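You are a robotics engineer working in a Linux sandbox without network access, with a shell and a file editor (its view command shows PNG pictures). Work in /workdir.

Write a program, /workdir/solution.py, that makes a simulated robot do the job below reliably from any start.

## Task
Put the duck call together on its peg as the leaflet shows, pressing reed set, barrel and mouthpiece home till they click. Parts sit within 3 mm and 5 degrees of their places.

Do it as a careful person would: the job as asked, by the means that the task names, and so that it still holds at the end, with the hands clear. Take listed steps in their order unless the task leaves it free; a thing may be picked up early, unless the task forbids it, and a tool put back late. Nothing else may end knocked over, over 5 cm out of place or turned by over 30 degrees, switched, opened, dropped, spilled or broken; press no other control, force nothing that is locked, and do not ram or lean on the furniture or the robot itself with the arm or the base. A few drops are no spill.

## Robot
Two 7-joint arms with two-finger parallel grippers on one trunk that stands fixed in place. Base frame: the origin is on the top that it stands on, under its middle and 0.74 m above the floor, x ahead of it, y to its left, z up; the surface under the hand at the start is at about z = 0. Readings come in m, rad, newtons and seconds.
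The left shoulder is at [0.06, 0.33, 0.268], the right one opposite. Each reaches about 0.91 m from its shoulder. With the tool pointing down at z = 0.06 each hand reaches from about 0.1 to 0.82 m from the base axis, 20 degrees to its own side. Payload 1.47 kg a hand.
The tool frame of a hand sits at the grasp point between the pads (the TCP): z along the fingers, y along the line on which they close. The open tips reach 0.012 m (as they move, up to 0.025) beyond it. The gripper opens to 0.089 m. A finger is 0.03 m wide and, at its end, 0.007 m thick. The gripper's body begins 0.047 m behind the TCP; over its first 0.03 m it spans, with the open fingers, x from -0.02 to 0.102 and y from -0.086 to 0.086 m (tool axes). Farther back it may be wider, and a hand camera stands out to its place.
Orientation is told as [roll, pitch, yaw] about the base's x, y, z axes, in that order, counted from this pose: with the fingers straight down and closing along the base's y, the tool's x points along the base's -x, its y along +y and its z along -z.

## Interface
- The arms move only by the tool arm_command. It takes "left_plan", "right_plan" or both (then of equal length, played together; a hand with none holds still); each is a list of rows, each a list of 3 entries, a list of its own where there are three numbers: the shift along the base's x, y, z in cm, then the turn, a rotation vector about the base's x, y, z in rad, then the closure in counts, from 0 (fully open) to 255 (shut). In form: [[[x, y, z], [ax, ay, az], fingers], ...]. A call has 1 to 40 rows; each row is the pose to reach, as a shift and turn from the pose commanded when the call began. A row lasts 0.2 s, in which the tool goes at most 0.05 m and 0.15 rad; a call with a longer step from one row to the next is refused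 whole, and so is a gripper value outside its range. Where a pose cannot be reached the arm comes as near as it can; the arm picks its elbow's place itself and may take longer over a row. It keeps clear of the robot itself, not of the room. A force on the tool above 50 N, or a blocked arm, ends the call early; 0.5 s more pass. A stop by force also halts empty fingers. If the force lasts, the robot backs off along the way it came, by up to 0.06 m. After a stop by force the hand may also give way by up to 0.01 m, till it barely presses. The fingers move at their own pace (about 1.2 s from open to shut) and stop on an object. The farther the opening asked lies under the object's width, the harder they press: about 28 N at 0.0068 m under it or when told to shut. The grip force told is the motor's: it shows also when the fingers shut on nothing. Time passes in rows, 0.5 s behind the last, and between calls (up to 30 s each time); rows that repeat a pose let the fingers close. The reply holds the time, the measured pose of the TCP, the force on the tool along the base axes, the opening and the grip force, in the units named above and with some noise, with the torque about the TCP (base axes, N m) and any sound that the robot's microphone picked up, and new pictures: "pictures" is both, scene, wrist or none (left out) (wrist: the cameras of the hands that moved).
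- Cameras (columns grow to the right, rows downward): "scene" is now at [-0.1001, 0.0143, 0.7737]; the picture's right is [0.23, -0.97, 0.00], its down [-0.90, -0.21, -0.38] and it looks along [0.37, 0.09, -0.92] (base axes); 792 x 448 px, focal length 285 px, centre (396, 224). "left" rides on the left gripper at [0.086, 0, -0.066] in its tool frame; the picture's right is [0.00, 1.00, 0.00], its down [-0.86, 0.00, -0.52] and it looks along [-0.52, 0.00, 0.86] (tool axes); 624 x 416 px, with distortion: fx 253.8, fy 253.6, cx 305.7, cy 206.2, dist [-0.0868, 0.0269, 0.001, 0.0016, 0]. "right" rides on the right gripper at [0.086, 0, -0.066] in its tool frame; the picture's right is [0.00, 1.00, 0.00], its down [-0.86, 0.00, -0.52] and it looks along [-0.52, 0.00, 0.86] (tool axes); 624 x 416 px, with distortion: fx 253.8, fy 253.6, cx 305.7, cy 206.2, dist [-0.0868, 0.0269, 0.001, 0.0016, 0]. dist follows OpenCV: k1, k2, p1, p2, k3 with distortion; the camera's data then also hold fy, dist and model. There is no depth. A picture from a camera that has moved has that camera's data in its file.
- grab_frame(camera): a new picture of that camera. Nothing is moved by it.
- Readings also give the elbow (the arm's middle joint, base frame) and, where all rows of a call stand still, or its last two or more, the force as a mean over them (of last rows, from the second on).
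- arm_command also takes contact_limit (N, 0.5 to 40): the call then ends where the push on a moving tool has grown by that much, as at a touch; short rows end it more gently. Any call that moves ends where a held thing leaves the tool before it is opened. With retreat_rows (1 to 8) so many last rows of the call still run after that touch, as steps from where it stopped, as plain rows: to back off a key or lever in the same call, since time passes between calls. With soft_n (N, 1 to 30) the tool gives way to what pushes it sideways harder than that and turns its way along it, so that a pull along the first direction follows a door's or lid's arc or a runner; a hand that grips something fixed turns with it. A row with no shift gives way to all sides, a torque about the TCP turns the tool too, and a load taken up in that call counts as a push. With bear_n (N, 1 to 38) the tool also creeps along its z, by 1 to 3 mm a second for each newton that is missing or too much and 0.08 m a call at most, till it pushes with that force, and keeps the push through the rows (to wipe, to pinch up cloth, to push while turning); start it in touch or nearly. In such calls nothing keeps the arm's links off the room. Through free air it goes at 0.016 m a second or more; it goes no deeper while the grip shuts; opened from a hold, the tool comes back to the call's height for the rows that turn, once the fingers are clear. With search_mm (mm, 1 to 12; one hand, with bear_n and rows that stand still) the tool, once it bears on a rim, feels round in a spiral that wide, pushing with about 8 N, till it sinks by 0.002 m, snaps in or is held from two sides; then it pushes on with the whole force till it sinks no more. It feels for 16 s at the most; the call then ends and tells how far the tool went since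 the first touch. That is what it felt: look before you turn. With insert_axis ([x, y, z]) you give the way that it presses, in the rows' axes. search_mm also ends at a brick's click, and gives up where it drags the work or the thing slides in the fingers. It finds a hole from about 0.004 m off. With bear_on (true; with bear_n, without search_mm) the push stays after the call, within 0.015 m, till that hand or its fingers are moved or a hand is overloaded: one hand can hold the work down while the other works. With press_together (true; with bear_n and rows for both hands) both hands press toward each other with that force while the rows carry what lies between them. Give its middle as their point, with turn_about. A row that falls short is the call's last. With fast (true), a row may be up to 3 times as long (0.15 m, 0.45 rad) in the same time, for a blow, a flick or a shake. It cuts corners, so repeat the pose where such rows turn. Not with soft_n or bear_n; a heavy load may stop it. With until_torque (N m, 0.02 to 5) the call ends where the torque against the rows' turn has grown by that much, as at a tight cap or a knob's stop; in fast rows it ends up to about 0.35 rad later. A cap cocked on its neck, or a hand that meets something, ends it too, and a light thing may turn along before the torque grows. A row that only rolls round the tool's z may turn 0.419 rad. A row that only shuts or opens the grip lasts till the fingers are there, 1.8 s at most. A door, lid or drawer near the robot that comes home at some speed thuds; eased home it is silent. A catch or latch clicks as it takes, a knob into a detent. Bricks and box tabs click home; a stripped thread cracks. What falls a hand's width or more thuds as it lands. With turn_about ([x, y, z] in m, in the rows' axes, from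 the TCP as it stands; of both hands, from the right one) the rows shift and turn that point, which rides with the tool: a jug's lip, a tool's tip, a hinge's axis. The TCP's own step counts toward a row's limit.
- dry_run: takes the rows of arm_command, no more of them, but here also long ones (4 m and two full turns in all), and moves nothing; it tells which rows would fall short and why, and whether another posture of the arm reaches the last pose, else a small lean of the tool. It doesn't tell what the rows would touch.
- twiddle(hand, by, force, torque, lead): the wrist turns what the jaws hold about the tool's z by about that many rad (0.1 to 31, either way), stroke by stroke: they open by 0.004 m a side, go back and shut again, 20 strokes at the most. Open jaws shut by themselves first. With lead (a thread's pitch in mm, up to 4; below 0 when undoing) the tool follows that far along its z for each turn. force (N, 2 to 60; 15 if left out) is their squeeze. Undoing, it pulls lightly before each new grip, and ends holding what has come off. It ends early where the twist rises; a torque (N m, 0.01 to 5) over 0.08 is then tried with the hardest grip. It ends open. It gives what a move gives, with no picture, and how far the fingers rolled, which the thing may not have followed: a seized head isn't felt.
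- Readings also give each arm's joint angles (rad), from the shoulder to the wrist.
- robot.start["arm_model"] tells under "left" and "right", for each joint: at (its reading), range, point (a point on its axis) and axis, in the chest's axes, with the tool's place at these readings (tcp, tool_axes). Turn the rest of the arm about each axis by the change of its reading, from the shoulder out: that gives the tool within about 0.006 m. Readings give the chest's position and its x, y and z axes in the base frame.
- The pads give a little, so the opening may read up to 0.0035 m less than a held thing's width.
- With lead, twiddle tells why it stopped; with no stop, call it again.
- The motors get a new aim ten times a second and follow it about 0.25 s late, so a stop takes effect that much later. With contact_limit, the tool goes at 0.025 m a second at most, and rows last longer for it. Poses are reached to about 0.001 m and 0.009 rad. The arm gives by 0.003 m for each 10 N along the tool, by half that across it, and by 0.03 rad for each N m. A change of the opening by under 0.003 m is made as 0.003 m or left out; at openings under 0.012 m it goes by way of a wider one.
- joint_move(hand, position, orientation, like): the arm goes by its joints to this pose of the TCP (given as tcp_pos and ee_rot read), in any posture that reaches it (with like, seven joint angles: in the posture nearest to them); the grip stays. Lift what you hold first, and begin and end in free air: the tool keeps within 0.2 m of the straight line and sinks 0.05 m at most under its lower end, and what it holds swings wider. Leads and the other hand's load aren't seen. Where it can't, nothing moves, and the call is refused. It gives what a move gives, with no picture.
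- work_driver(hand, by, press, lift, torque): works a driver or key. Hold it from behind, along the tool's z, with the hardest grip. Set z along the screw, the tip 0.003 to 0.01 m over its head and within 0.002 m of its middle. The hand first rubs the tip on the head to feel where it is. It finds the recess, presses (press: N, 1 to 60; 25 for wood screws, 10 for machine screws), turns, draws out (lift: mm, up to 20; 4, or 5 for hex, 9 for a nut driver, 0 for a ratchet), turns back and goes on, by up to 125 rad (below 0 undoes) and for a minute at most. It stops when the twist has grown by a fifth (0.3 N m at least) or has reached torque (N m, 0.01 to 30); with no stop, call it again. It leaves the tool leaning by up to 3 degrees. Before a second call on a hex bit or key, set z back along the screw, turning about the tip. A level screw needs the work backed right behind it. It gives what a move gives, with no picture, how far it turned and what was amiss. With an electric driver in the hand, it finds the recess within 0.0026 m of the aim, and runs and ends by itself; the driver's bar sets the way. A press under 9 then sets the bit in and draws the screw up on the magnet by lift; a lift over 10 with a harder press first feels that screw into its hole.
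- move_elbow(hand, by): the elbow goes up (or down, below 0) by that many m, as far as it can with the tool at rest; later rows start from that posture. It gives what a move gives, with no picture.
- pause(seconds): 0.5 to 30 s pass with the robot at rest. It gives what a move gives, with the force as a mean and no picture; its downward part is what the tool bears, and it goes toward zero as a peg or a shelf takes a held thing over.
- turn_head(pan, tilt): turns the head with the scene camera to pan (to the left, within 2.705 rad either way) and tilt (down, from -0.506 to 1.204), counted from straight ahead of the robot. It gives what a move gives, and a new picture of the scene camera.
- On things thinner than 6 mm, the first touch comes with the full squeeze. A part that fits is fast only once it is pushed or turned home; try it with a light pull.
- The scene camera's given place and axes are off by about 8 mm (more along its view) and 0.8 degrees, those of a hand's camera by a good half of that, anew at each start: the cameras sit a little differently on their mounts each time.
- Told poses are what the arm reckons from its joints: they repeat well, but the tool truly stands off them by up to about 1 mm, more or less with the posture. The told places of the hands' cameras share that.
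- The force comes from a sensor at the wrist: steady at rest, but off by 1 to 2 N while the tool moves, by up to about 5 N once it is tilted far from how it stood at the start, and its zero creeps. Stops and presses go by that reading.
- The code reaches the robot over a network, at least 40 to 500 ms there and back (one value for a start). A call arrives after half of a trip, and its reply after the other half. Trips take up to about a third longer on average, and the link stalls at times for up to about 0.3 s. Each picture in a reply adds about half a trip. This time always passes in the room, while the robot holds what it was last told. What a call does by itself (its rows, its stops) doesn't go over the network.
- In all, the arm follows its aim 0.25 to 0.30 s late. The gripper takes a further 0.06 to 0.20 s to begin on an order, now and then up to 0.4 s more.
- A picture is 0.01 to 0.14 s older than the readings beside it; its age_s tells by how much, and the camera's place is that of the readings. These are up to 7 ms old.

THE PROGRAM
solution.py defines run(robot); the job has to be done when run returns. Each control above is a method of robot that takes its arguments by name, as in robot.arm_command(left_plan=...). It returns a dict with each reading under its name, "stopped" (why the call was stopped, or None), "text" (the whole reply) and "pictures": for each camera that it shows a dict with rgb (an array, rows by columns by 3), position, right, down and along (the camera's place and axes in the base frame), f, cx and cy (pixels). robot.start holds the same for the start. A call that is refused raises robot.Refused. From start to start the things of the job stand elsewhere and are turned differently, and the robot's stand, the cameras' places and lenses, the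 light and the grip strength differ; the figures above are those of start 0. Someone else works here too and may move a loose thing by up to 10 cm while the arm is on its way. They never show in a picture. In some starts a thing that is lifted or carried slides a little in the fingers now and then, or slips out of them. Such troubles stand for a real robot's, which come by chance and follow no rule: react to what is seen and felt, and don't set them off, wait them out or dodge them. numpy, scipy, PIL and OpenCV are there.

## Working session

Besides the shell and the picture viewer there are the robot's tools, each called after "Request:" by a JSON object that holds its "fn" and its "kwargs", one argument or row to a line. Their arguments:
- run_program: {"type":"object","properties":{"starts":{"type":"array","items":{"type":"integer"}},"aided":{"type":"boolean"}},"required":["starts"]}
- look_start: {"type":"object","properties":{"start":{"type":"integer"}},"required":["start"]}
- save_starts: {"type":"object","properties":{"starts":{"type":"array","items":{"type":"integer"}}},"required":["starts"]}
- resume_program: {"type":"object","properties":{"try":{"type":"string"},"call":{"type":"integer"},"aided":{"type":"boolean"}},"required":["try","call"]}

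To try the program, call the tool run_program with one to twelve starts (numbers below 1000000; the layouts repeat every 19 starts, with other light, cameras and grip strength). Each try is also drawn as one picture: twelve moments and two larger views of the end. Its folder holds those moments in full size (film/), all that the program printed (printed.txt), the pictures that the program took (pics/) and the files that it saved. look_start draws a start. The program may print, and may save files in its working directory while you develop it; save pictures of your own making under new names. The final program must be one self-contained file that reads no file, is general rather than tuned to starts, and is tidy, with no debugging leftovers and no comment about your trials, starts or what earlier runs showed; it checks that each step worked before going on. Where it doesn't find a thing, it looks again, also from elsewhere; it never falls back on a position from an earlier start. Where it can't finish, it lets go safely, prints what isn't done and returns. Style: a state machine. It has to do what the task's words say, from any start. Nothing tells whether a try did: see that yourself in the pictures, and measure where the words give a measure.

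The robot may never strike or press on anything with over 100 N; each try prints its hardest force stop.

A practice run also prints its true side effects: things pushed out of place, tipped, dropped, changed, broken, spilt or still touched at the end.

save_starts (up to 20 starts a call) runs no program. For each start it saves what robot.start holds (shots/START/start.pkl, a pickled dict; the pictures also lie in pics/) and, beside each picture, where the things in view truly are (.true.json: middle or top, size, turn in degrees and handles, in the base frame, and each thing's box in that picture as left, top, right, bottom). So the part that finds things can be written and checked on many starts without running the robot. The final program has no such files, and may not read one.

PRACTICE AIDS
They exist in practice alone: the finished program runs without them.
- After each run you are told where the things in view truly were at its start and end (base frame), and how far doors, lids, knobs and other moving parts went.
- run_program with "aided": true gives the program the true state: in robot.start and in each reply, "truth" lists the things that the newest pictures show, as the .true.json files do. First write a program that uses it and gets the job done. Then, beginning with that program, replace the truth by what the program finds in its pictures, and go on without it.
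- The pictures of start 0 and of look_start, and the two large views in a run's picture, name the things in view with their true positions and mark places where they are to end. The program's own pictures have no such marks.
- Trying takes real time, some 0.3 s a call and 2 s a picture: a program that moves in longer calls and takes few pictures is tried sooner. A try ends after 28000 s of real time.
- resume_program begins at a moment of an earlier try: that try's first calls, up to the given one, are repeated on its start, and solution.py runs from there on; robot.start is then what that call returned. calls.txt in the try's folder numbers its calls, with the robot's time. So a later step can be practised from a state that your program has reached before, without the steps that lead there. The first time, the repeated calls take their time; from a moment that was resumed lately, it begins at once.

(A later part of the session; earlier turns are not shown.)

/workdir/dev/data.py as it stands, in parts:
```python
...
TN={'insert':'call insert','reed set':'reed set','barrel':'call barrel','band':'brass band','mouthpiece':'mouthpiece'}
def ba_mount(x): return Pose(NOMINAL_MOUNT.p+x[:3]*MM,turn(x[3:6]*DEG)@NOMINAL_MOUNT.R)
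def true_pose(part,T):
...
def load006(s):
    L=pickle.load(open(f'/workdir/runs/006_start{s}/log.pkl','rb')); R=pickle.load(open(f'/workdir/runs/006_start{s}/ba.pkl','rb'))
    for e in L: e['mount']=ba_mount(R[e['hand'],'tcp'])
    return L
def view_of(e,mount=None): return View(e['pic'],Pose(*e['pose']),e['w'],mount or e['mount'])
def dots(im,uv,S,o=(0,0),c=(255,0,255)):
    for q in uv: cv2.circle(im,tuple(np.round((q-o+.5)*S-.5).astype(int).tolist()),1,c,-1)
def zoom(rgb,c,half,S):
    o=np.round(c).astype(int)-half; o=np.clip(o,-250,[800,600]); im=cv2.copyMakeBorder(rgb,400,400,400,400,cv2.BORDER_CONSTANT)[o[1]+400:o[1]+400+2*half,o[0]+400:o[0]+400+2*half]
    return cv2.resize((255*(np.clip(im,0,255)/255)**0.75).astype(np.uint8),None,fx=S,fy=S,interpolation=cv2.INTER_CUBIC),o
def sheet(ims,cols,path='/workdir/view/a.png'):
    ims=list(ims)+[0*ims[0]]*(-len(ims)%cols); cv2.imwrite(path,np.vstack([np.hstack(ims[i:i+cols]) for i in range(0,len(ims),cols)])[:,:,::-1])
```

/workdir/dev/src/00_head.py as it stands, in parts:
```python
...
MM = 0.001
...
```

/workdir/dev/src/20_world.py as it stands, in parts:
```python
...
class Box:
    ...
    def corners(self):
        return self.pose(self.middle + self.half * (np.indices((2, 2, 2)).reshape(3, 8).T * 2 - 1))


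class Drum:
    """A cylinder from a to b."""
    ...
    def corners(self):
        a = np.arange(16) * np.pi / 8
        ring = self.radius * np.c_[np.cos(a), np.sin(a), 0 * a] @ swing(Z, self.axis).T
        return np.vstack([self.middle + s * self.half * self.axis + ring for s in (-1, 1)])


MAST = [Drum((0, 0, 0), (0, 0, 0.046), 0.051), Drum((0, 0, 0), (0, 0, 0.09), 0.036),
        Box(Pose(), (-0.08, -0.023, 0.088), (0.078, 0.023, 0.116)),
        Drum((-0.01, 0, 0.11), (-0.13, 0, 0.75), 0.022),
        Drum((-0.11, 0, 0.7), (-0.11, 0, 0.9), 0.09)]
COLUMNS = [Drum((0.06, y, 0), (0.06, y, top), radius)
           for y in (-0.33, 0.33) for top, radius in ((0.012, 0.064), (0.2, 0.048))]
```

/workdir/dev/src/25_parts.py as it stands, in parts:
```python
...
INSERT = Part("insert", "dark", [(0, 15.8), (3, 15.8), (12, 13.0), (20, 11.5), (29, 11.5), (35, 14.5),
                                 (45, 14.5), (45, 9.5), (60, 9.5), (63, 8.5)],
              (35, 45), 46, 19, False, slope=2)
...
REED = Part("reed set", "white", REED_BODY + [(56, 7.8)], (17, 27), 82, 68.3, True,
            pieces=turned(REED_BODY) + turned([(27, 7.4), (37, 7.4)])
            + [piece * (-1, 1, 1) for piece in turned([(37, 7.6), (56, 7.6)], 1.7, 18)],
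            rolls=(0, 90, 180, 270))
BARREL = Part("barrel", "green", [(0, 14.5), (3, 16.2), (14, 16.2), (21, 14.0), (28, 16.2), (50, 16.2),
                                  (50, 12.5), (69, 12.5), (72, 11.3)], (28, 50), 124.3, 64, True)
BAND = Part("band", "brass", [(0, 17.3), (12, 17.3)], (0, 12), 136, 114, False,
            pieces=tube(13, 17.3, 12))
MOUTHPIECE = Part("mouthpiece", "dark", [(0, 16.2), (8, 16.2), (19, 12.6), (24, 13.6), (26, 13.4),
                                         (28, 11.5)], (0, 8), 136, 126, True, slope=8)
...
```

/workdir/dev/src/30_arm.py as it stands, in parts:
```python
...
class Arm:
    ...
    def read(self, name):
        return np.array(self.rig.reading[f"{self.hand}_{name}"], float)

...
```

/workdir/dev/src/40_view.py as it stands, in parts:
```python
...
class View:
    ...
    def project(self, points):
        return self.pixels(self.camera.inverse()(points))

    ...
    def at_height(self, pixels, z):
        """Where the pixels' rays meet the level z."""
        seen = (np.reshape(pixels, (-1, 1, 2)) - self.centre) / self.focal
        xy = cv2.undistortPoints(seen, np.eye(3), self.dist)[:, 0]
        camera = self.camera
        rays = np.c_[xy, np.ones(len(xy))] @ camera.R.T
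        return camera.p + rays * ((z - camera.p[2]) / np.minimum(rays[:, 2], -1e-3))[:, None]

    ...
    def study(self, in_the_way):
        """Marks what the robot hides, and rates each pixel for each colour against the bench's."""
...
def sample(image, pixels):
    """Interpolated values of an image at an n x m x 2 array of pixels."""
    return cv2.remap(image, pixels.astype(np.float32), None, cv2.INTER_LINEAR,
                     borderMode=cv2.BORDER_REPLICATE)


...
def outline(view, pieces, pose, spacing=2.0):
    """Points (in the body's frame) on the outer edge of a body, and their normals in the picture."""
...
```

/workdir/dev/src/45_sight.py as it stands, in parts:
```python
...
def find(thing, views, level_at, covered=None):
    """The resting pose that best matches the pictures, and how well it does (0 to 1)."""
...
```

```bash
cd /workdir/dev; cat > t14.py <<'E'
from data import *
ROBOT=[s.corners() for s in MAST[:3]+[Drum((-0.01,0,0.11),(-0.04,0,0.27),0.022)]+COLUMNS]
ims=[]
for s,part in ((1,BAND),(9,MOUTHPIECE),(5,INSERT),(11,REED),(12,MOUTHPIECE),(3,BARREL)):
    L=load006(s); T=true_pose(part,L[0]['truth'])
    for e in [e for e in L if e['tag']=='survey']+[e for e in L if e['tag']==TN[part.name]]:
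        v=view_of(e); v.study(ROBOT); half=30 if e['tag']=='survey' else 60; c=v.project(T(part.middle)); S=240//(2*half)
        im,o=zoom(e['pic']['rgb'],c,half,S); dots(im,v.project(T(outline(v,part.pieces,T,4)[0])),S,o); ims.append(im)
        im,o=zoom(np.repeat(255*v.colours[part.colour][...,None],3,2),c,half,S); ims.append(im)
    ims+=[0*ims[0]]*(-len(ims)%8)
sheet(ims,8)
E
python t14.py
```

```text
(no output)
```

View /workdir/view/a.png

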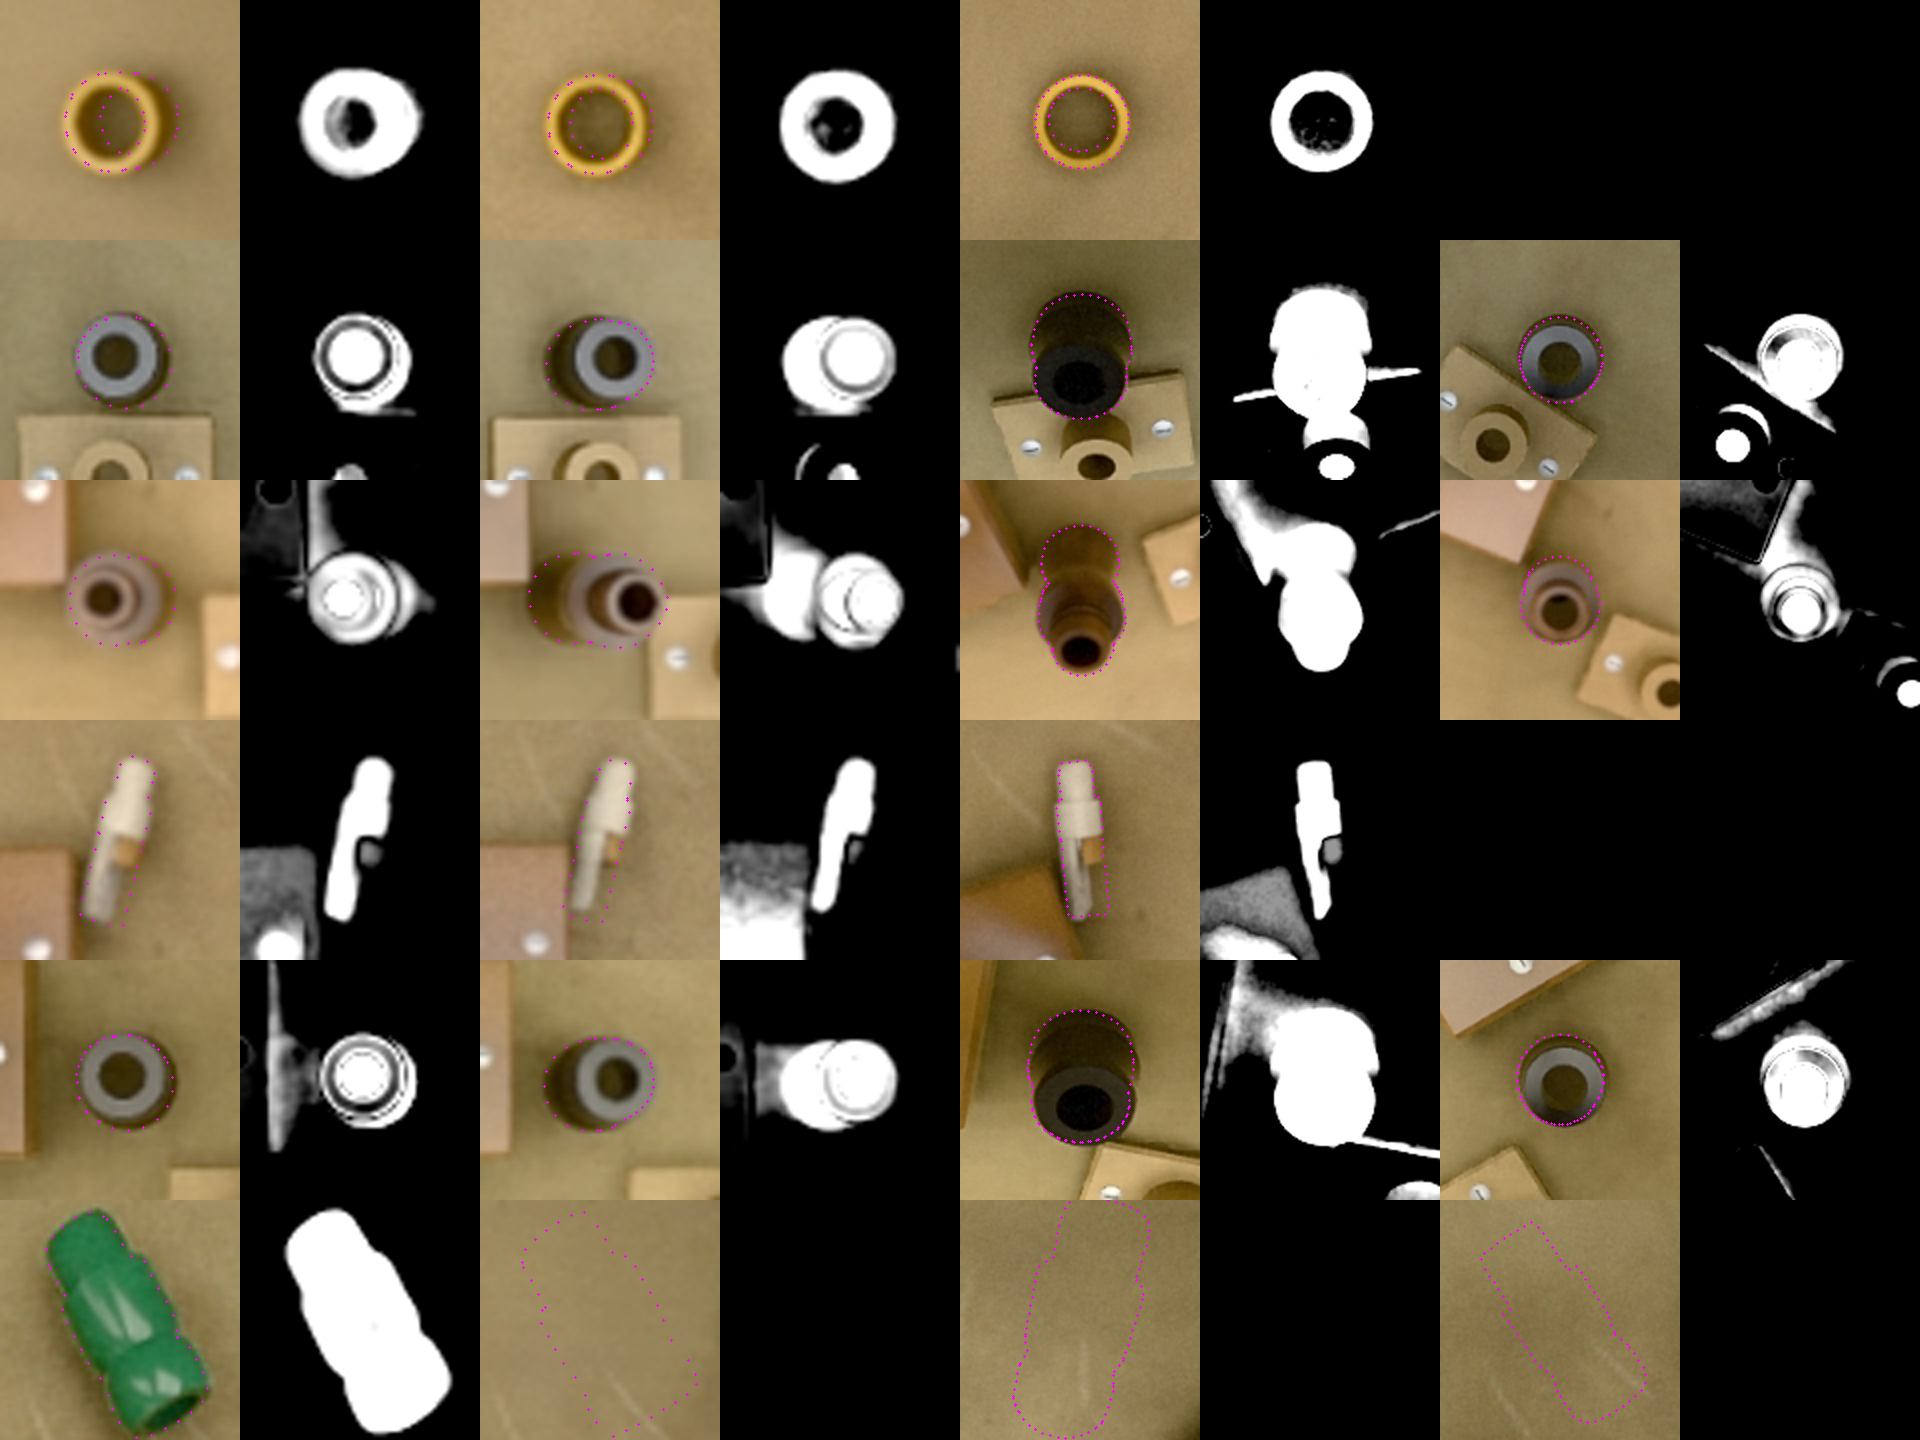

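```bash
cd /workdir/dev; cat > t15.py <<'E'
from data import *
ROBOT=[s.corners() for s in MAST[:3]+COLUMNS]
a=np.linspace(0,2*np.pi,60,endpoint=False); rr=np.arange(3,20,0.2)
for part in (INSERT,MOUTHPIECE,BAND):
    G=[]
    for s in range(1,13):
        L=load006(s); T=true_pose(part,L[0]['truth'])
        if (s,part.name)==(12,'insert'): continue
        for e in [e for e in L if e['tag']==TN[part.name]]:
            v=view_of(e); v.study(ROBOT); best=None
            for dx in np.arange(-1.2,1.3,0.3):
              for dy in np.arange(-1.2,1.3,0.3):
                P=np.stack([np.outer(np.cos(a),rr)+dx,np.outer(np.sin(a),rr)+dy,np.full((60,len(rr)),part.length*1e3)],-1)*MM
                im=sample(np.sqrt(v.tone+0.05),v.project(T(P.reshape(-1,3))).reshape(60,-1,2)); g=np.linalg.norm(np.gradient(im,axis=1),axis=2).mean(0)
                if best is None or (g**2).sum()>(best**2).sum(): best=g
            G.append(best)
    g=np.mean(G,0); pk=[i for i in range(1,len(g)-1) if g[i]>g[i-1] and g[i]>g[i+1]]
    print(part.name,[(round(rr[i],1),round(float(g[i]),3)) for i in pk])
ims=[]
L=pickle.load(open('/workdir/runs/013_start0/log.pkl','rb')); M=pickle.load(open('/workdir/runs/005_start0/ba.pkl','rb'))
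for e in [L[21],L[25]]:
    v=view_of(e,ba_mount(M[e['hand'],'tcp'])); T=true_pose(BARREL,e['truth']); c=v.project(T((0,0,0.072))); im,o=zoom(e['pic']['rgb'],c,60,5)
    for r in (9.3,11.3,12.5): dots(im,v.project(T(np.c_[r*np.cos(a),r*np.sin(a),72+0*a]*MM)),5,o)
    ims.append(im)
for s,k,roll in ((11,0,90),(11,1,90),(4,0,0),(2,0,0)):
    L=load006(s); T=true_pose(REED,L[0]['truth']); e=[e for e in L if e['tag']=='reed set'][k]; v=view_of(e); v.study(ROBOT)
    P,sc=find(REED,[v],lambda v,p:0.0 if np.linalg.norm(v.at_height(p,0.01)[0]-T(REED.middle))<0.04 else None); print(sc,P.R[:,0])
    im,o=zoom(e['pic']['rgb'],v.project(T(REED.middle)),50,6); dots(im,v.project(P(outline(v,REED.pieces,P,2)[0])),6,o); ims.append(im)
sheet(ims,3)
E
python t15.py
```

```text
insert [(np.float64(6.2), 0.092), (np.float64(8.6), 0.048), (np.float64(11.0), 0.023), (np.float64(16.2), 0.011), (np.float64(19.2), 0.008)]
mouthpiece [(np.float64(7.6), 0.045), (np.float64(13.4), 0.06), (np.float64(17.0), 0.013)]
band [(np.float64(8.4), 0.007), (np.float64(9.0), 0.007), (np.float64(13.6), 0.103), (np.float64(17.4), 0.064)]
0.6600856517174767 [0.227 0.959 0.168]Traceback (most recent call last):
  File "/workdir/dev/t15.py", line 26, in <module>
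    L=load006(s); T=true_pose(REED,L[0]['truth']); e=[e for e in L if e['tag']=='reed set'][k]; v=view_of(e); v.study(ROBOT)
                                                     ~~~~~~~~~~~~~~~~~~~~~~~~~~~~~~~~~~~~~~^^^
IndexError: list index out of range
```

View /workdir/view/a.png

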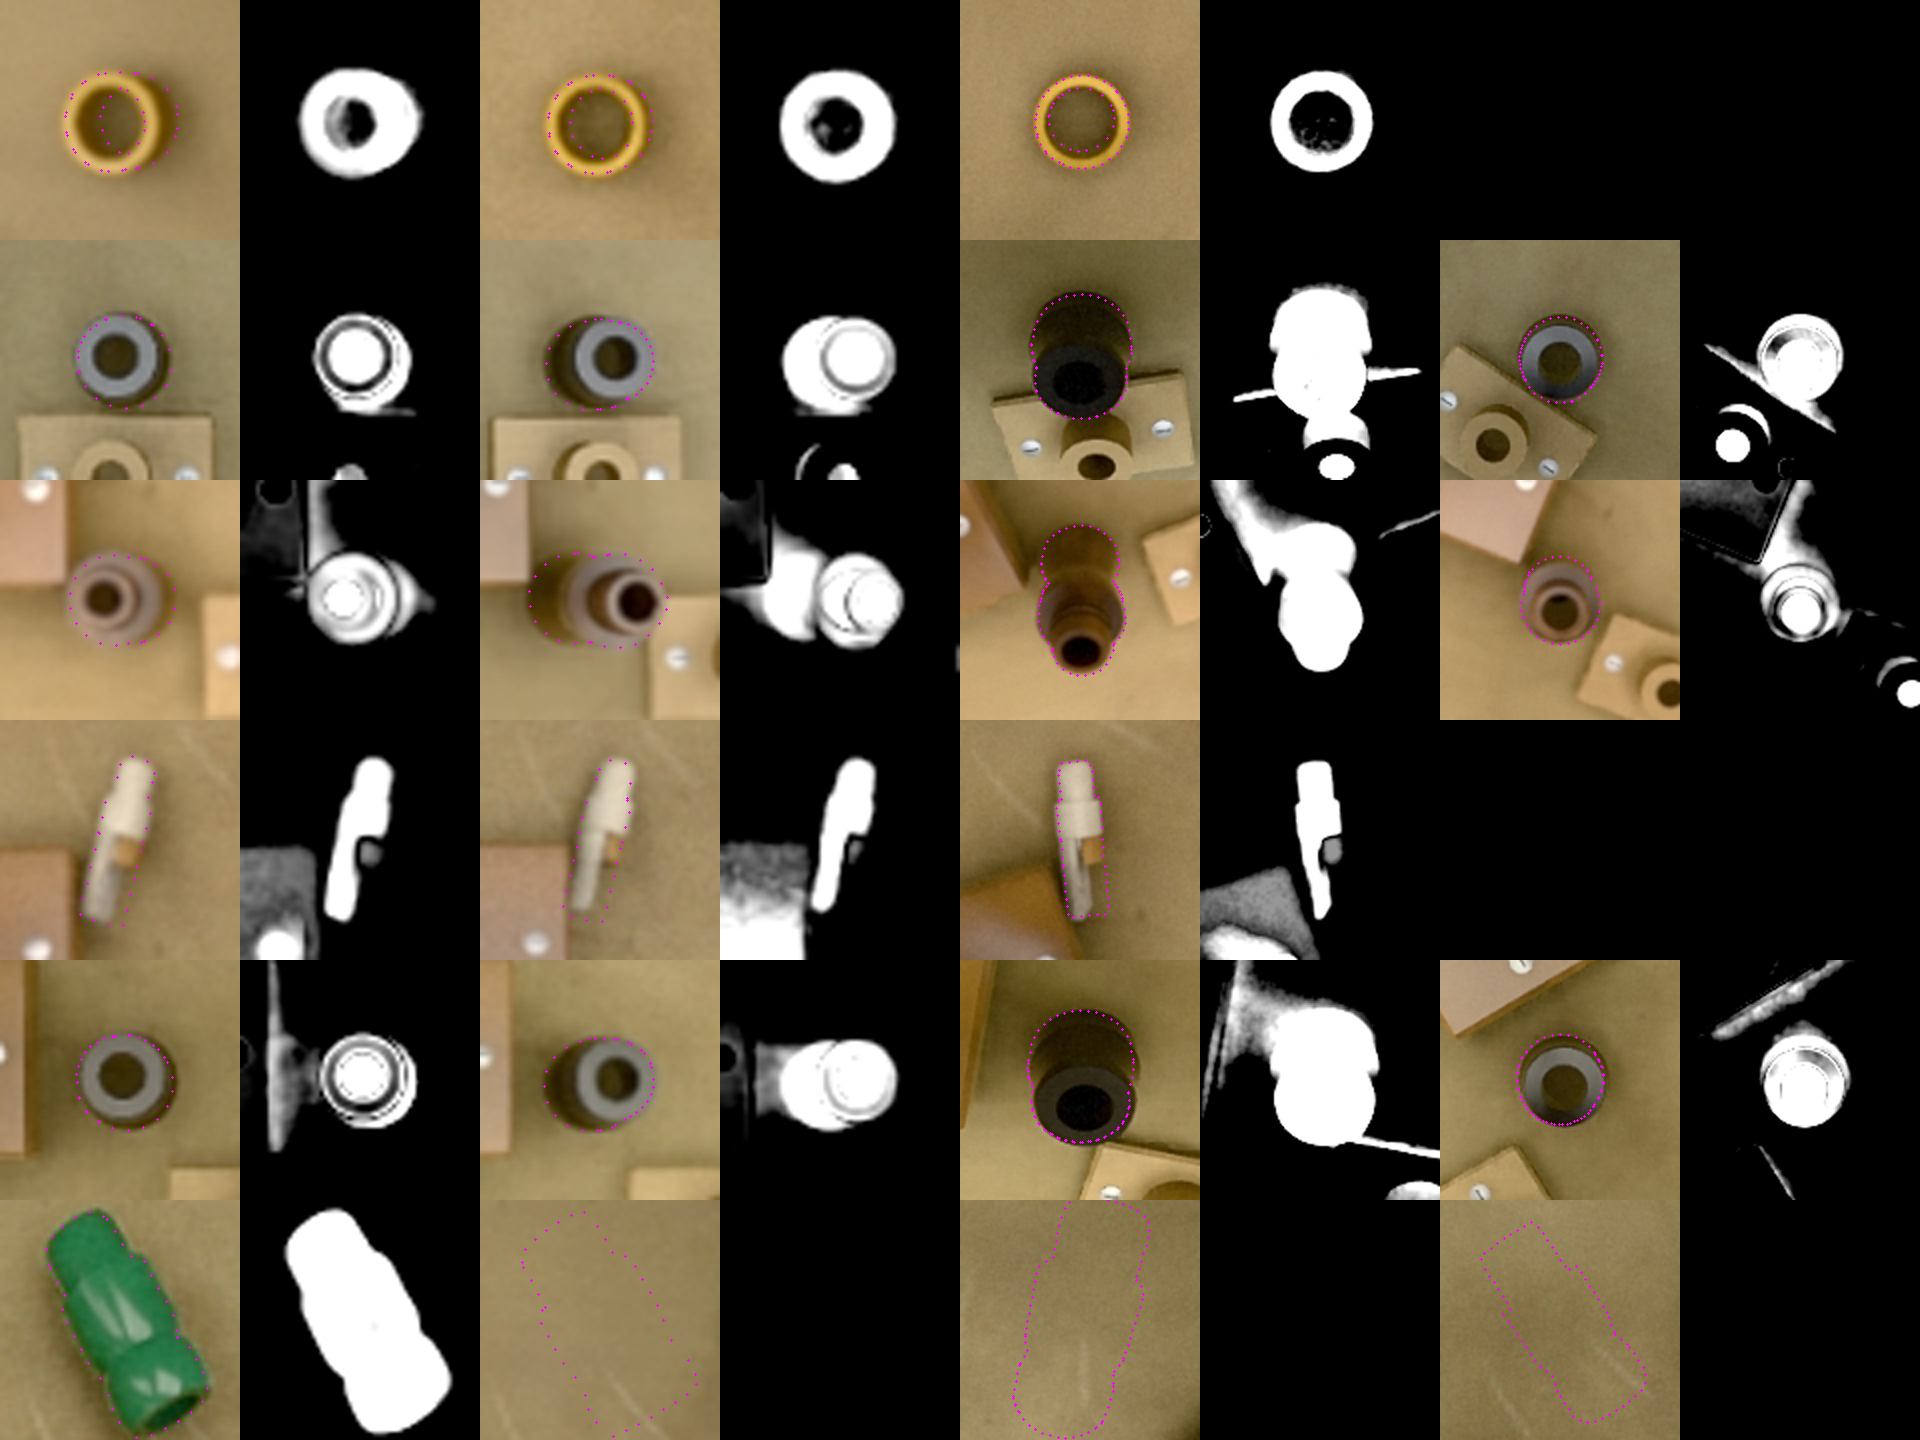

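```bash
cd /workdir/dev; python - <<'E'
s=open('t15.py').read()
s=s.replace("for part in (INSERT,MOUTHPIECE,BAND):","for part in ():").replace("(11,1,90)","(2,1,0)")
open('t15.py','w').write(s)
E
rm ../view/a.png; python t15.py
```

```text
0.6600856517174767 [0.227 0.959 0.168]Traceback (most recent call last):
  File "/workdir/dev/t15.py", line 26, in <module>
    L=load006(s); T=true_pose(REED,L[0]['truth']); e=[e for e in L if e['tag']=='reed set'][k]; v=view_of(e); v.study(ROBOT)
                                                     ~~~~~~~~~~~~~~~~~~~~~~~~~~~~~~~~~~~~~~^^^
IndexError: list index out of range
```

```bash
cd /workdir/dev; sed -i "s/if e\['tag'\]=='reed set'\]\[k\]/if e['tag']=='reed set'][-k]/; s/(4,0,0),(2,0,0))/(4,1,0),(5,0,0))/" t15.py; python t15.py
```

```text
0.6600856517174767 [0.227 0.959 0.168]
0.7687374450132199 [-0.938  0.087  0.337]
0.7849006403575776 [0.125 0.041 0.991]
0.7507792893093265 [ 0.062 -0.158  0.986]
```

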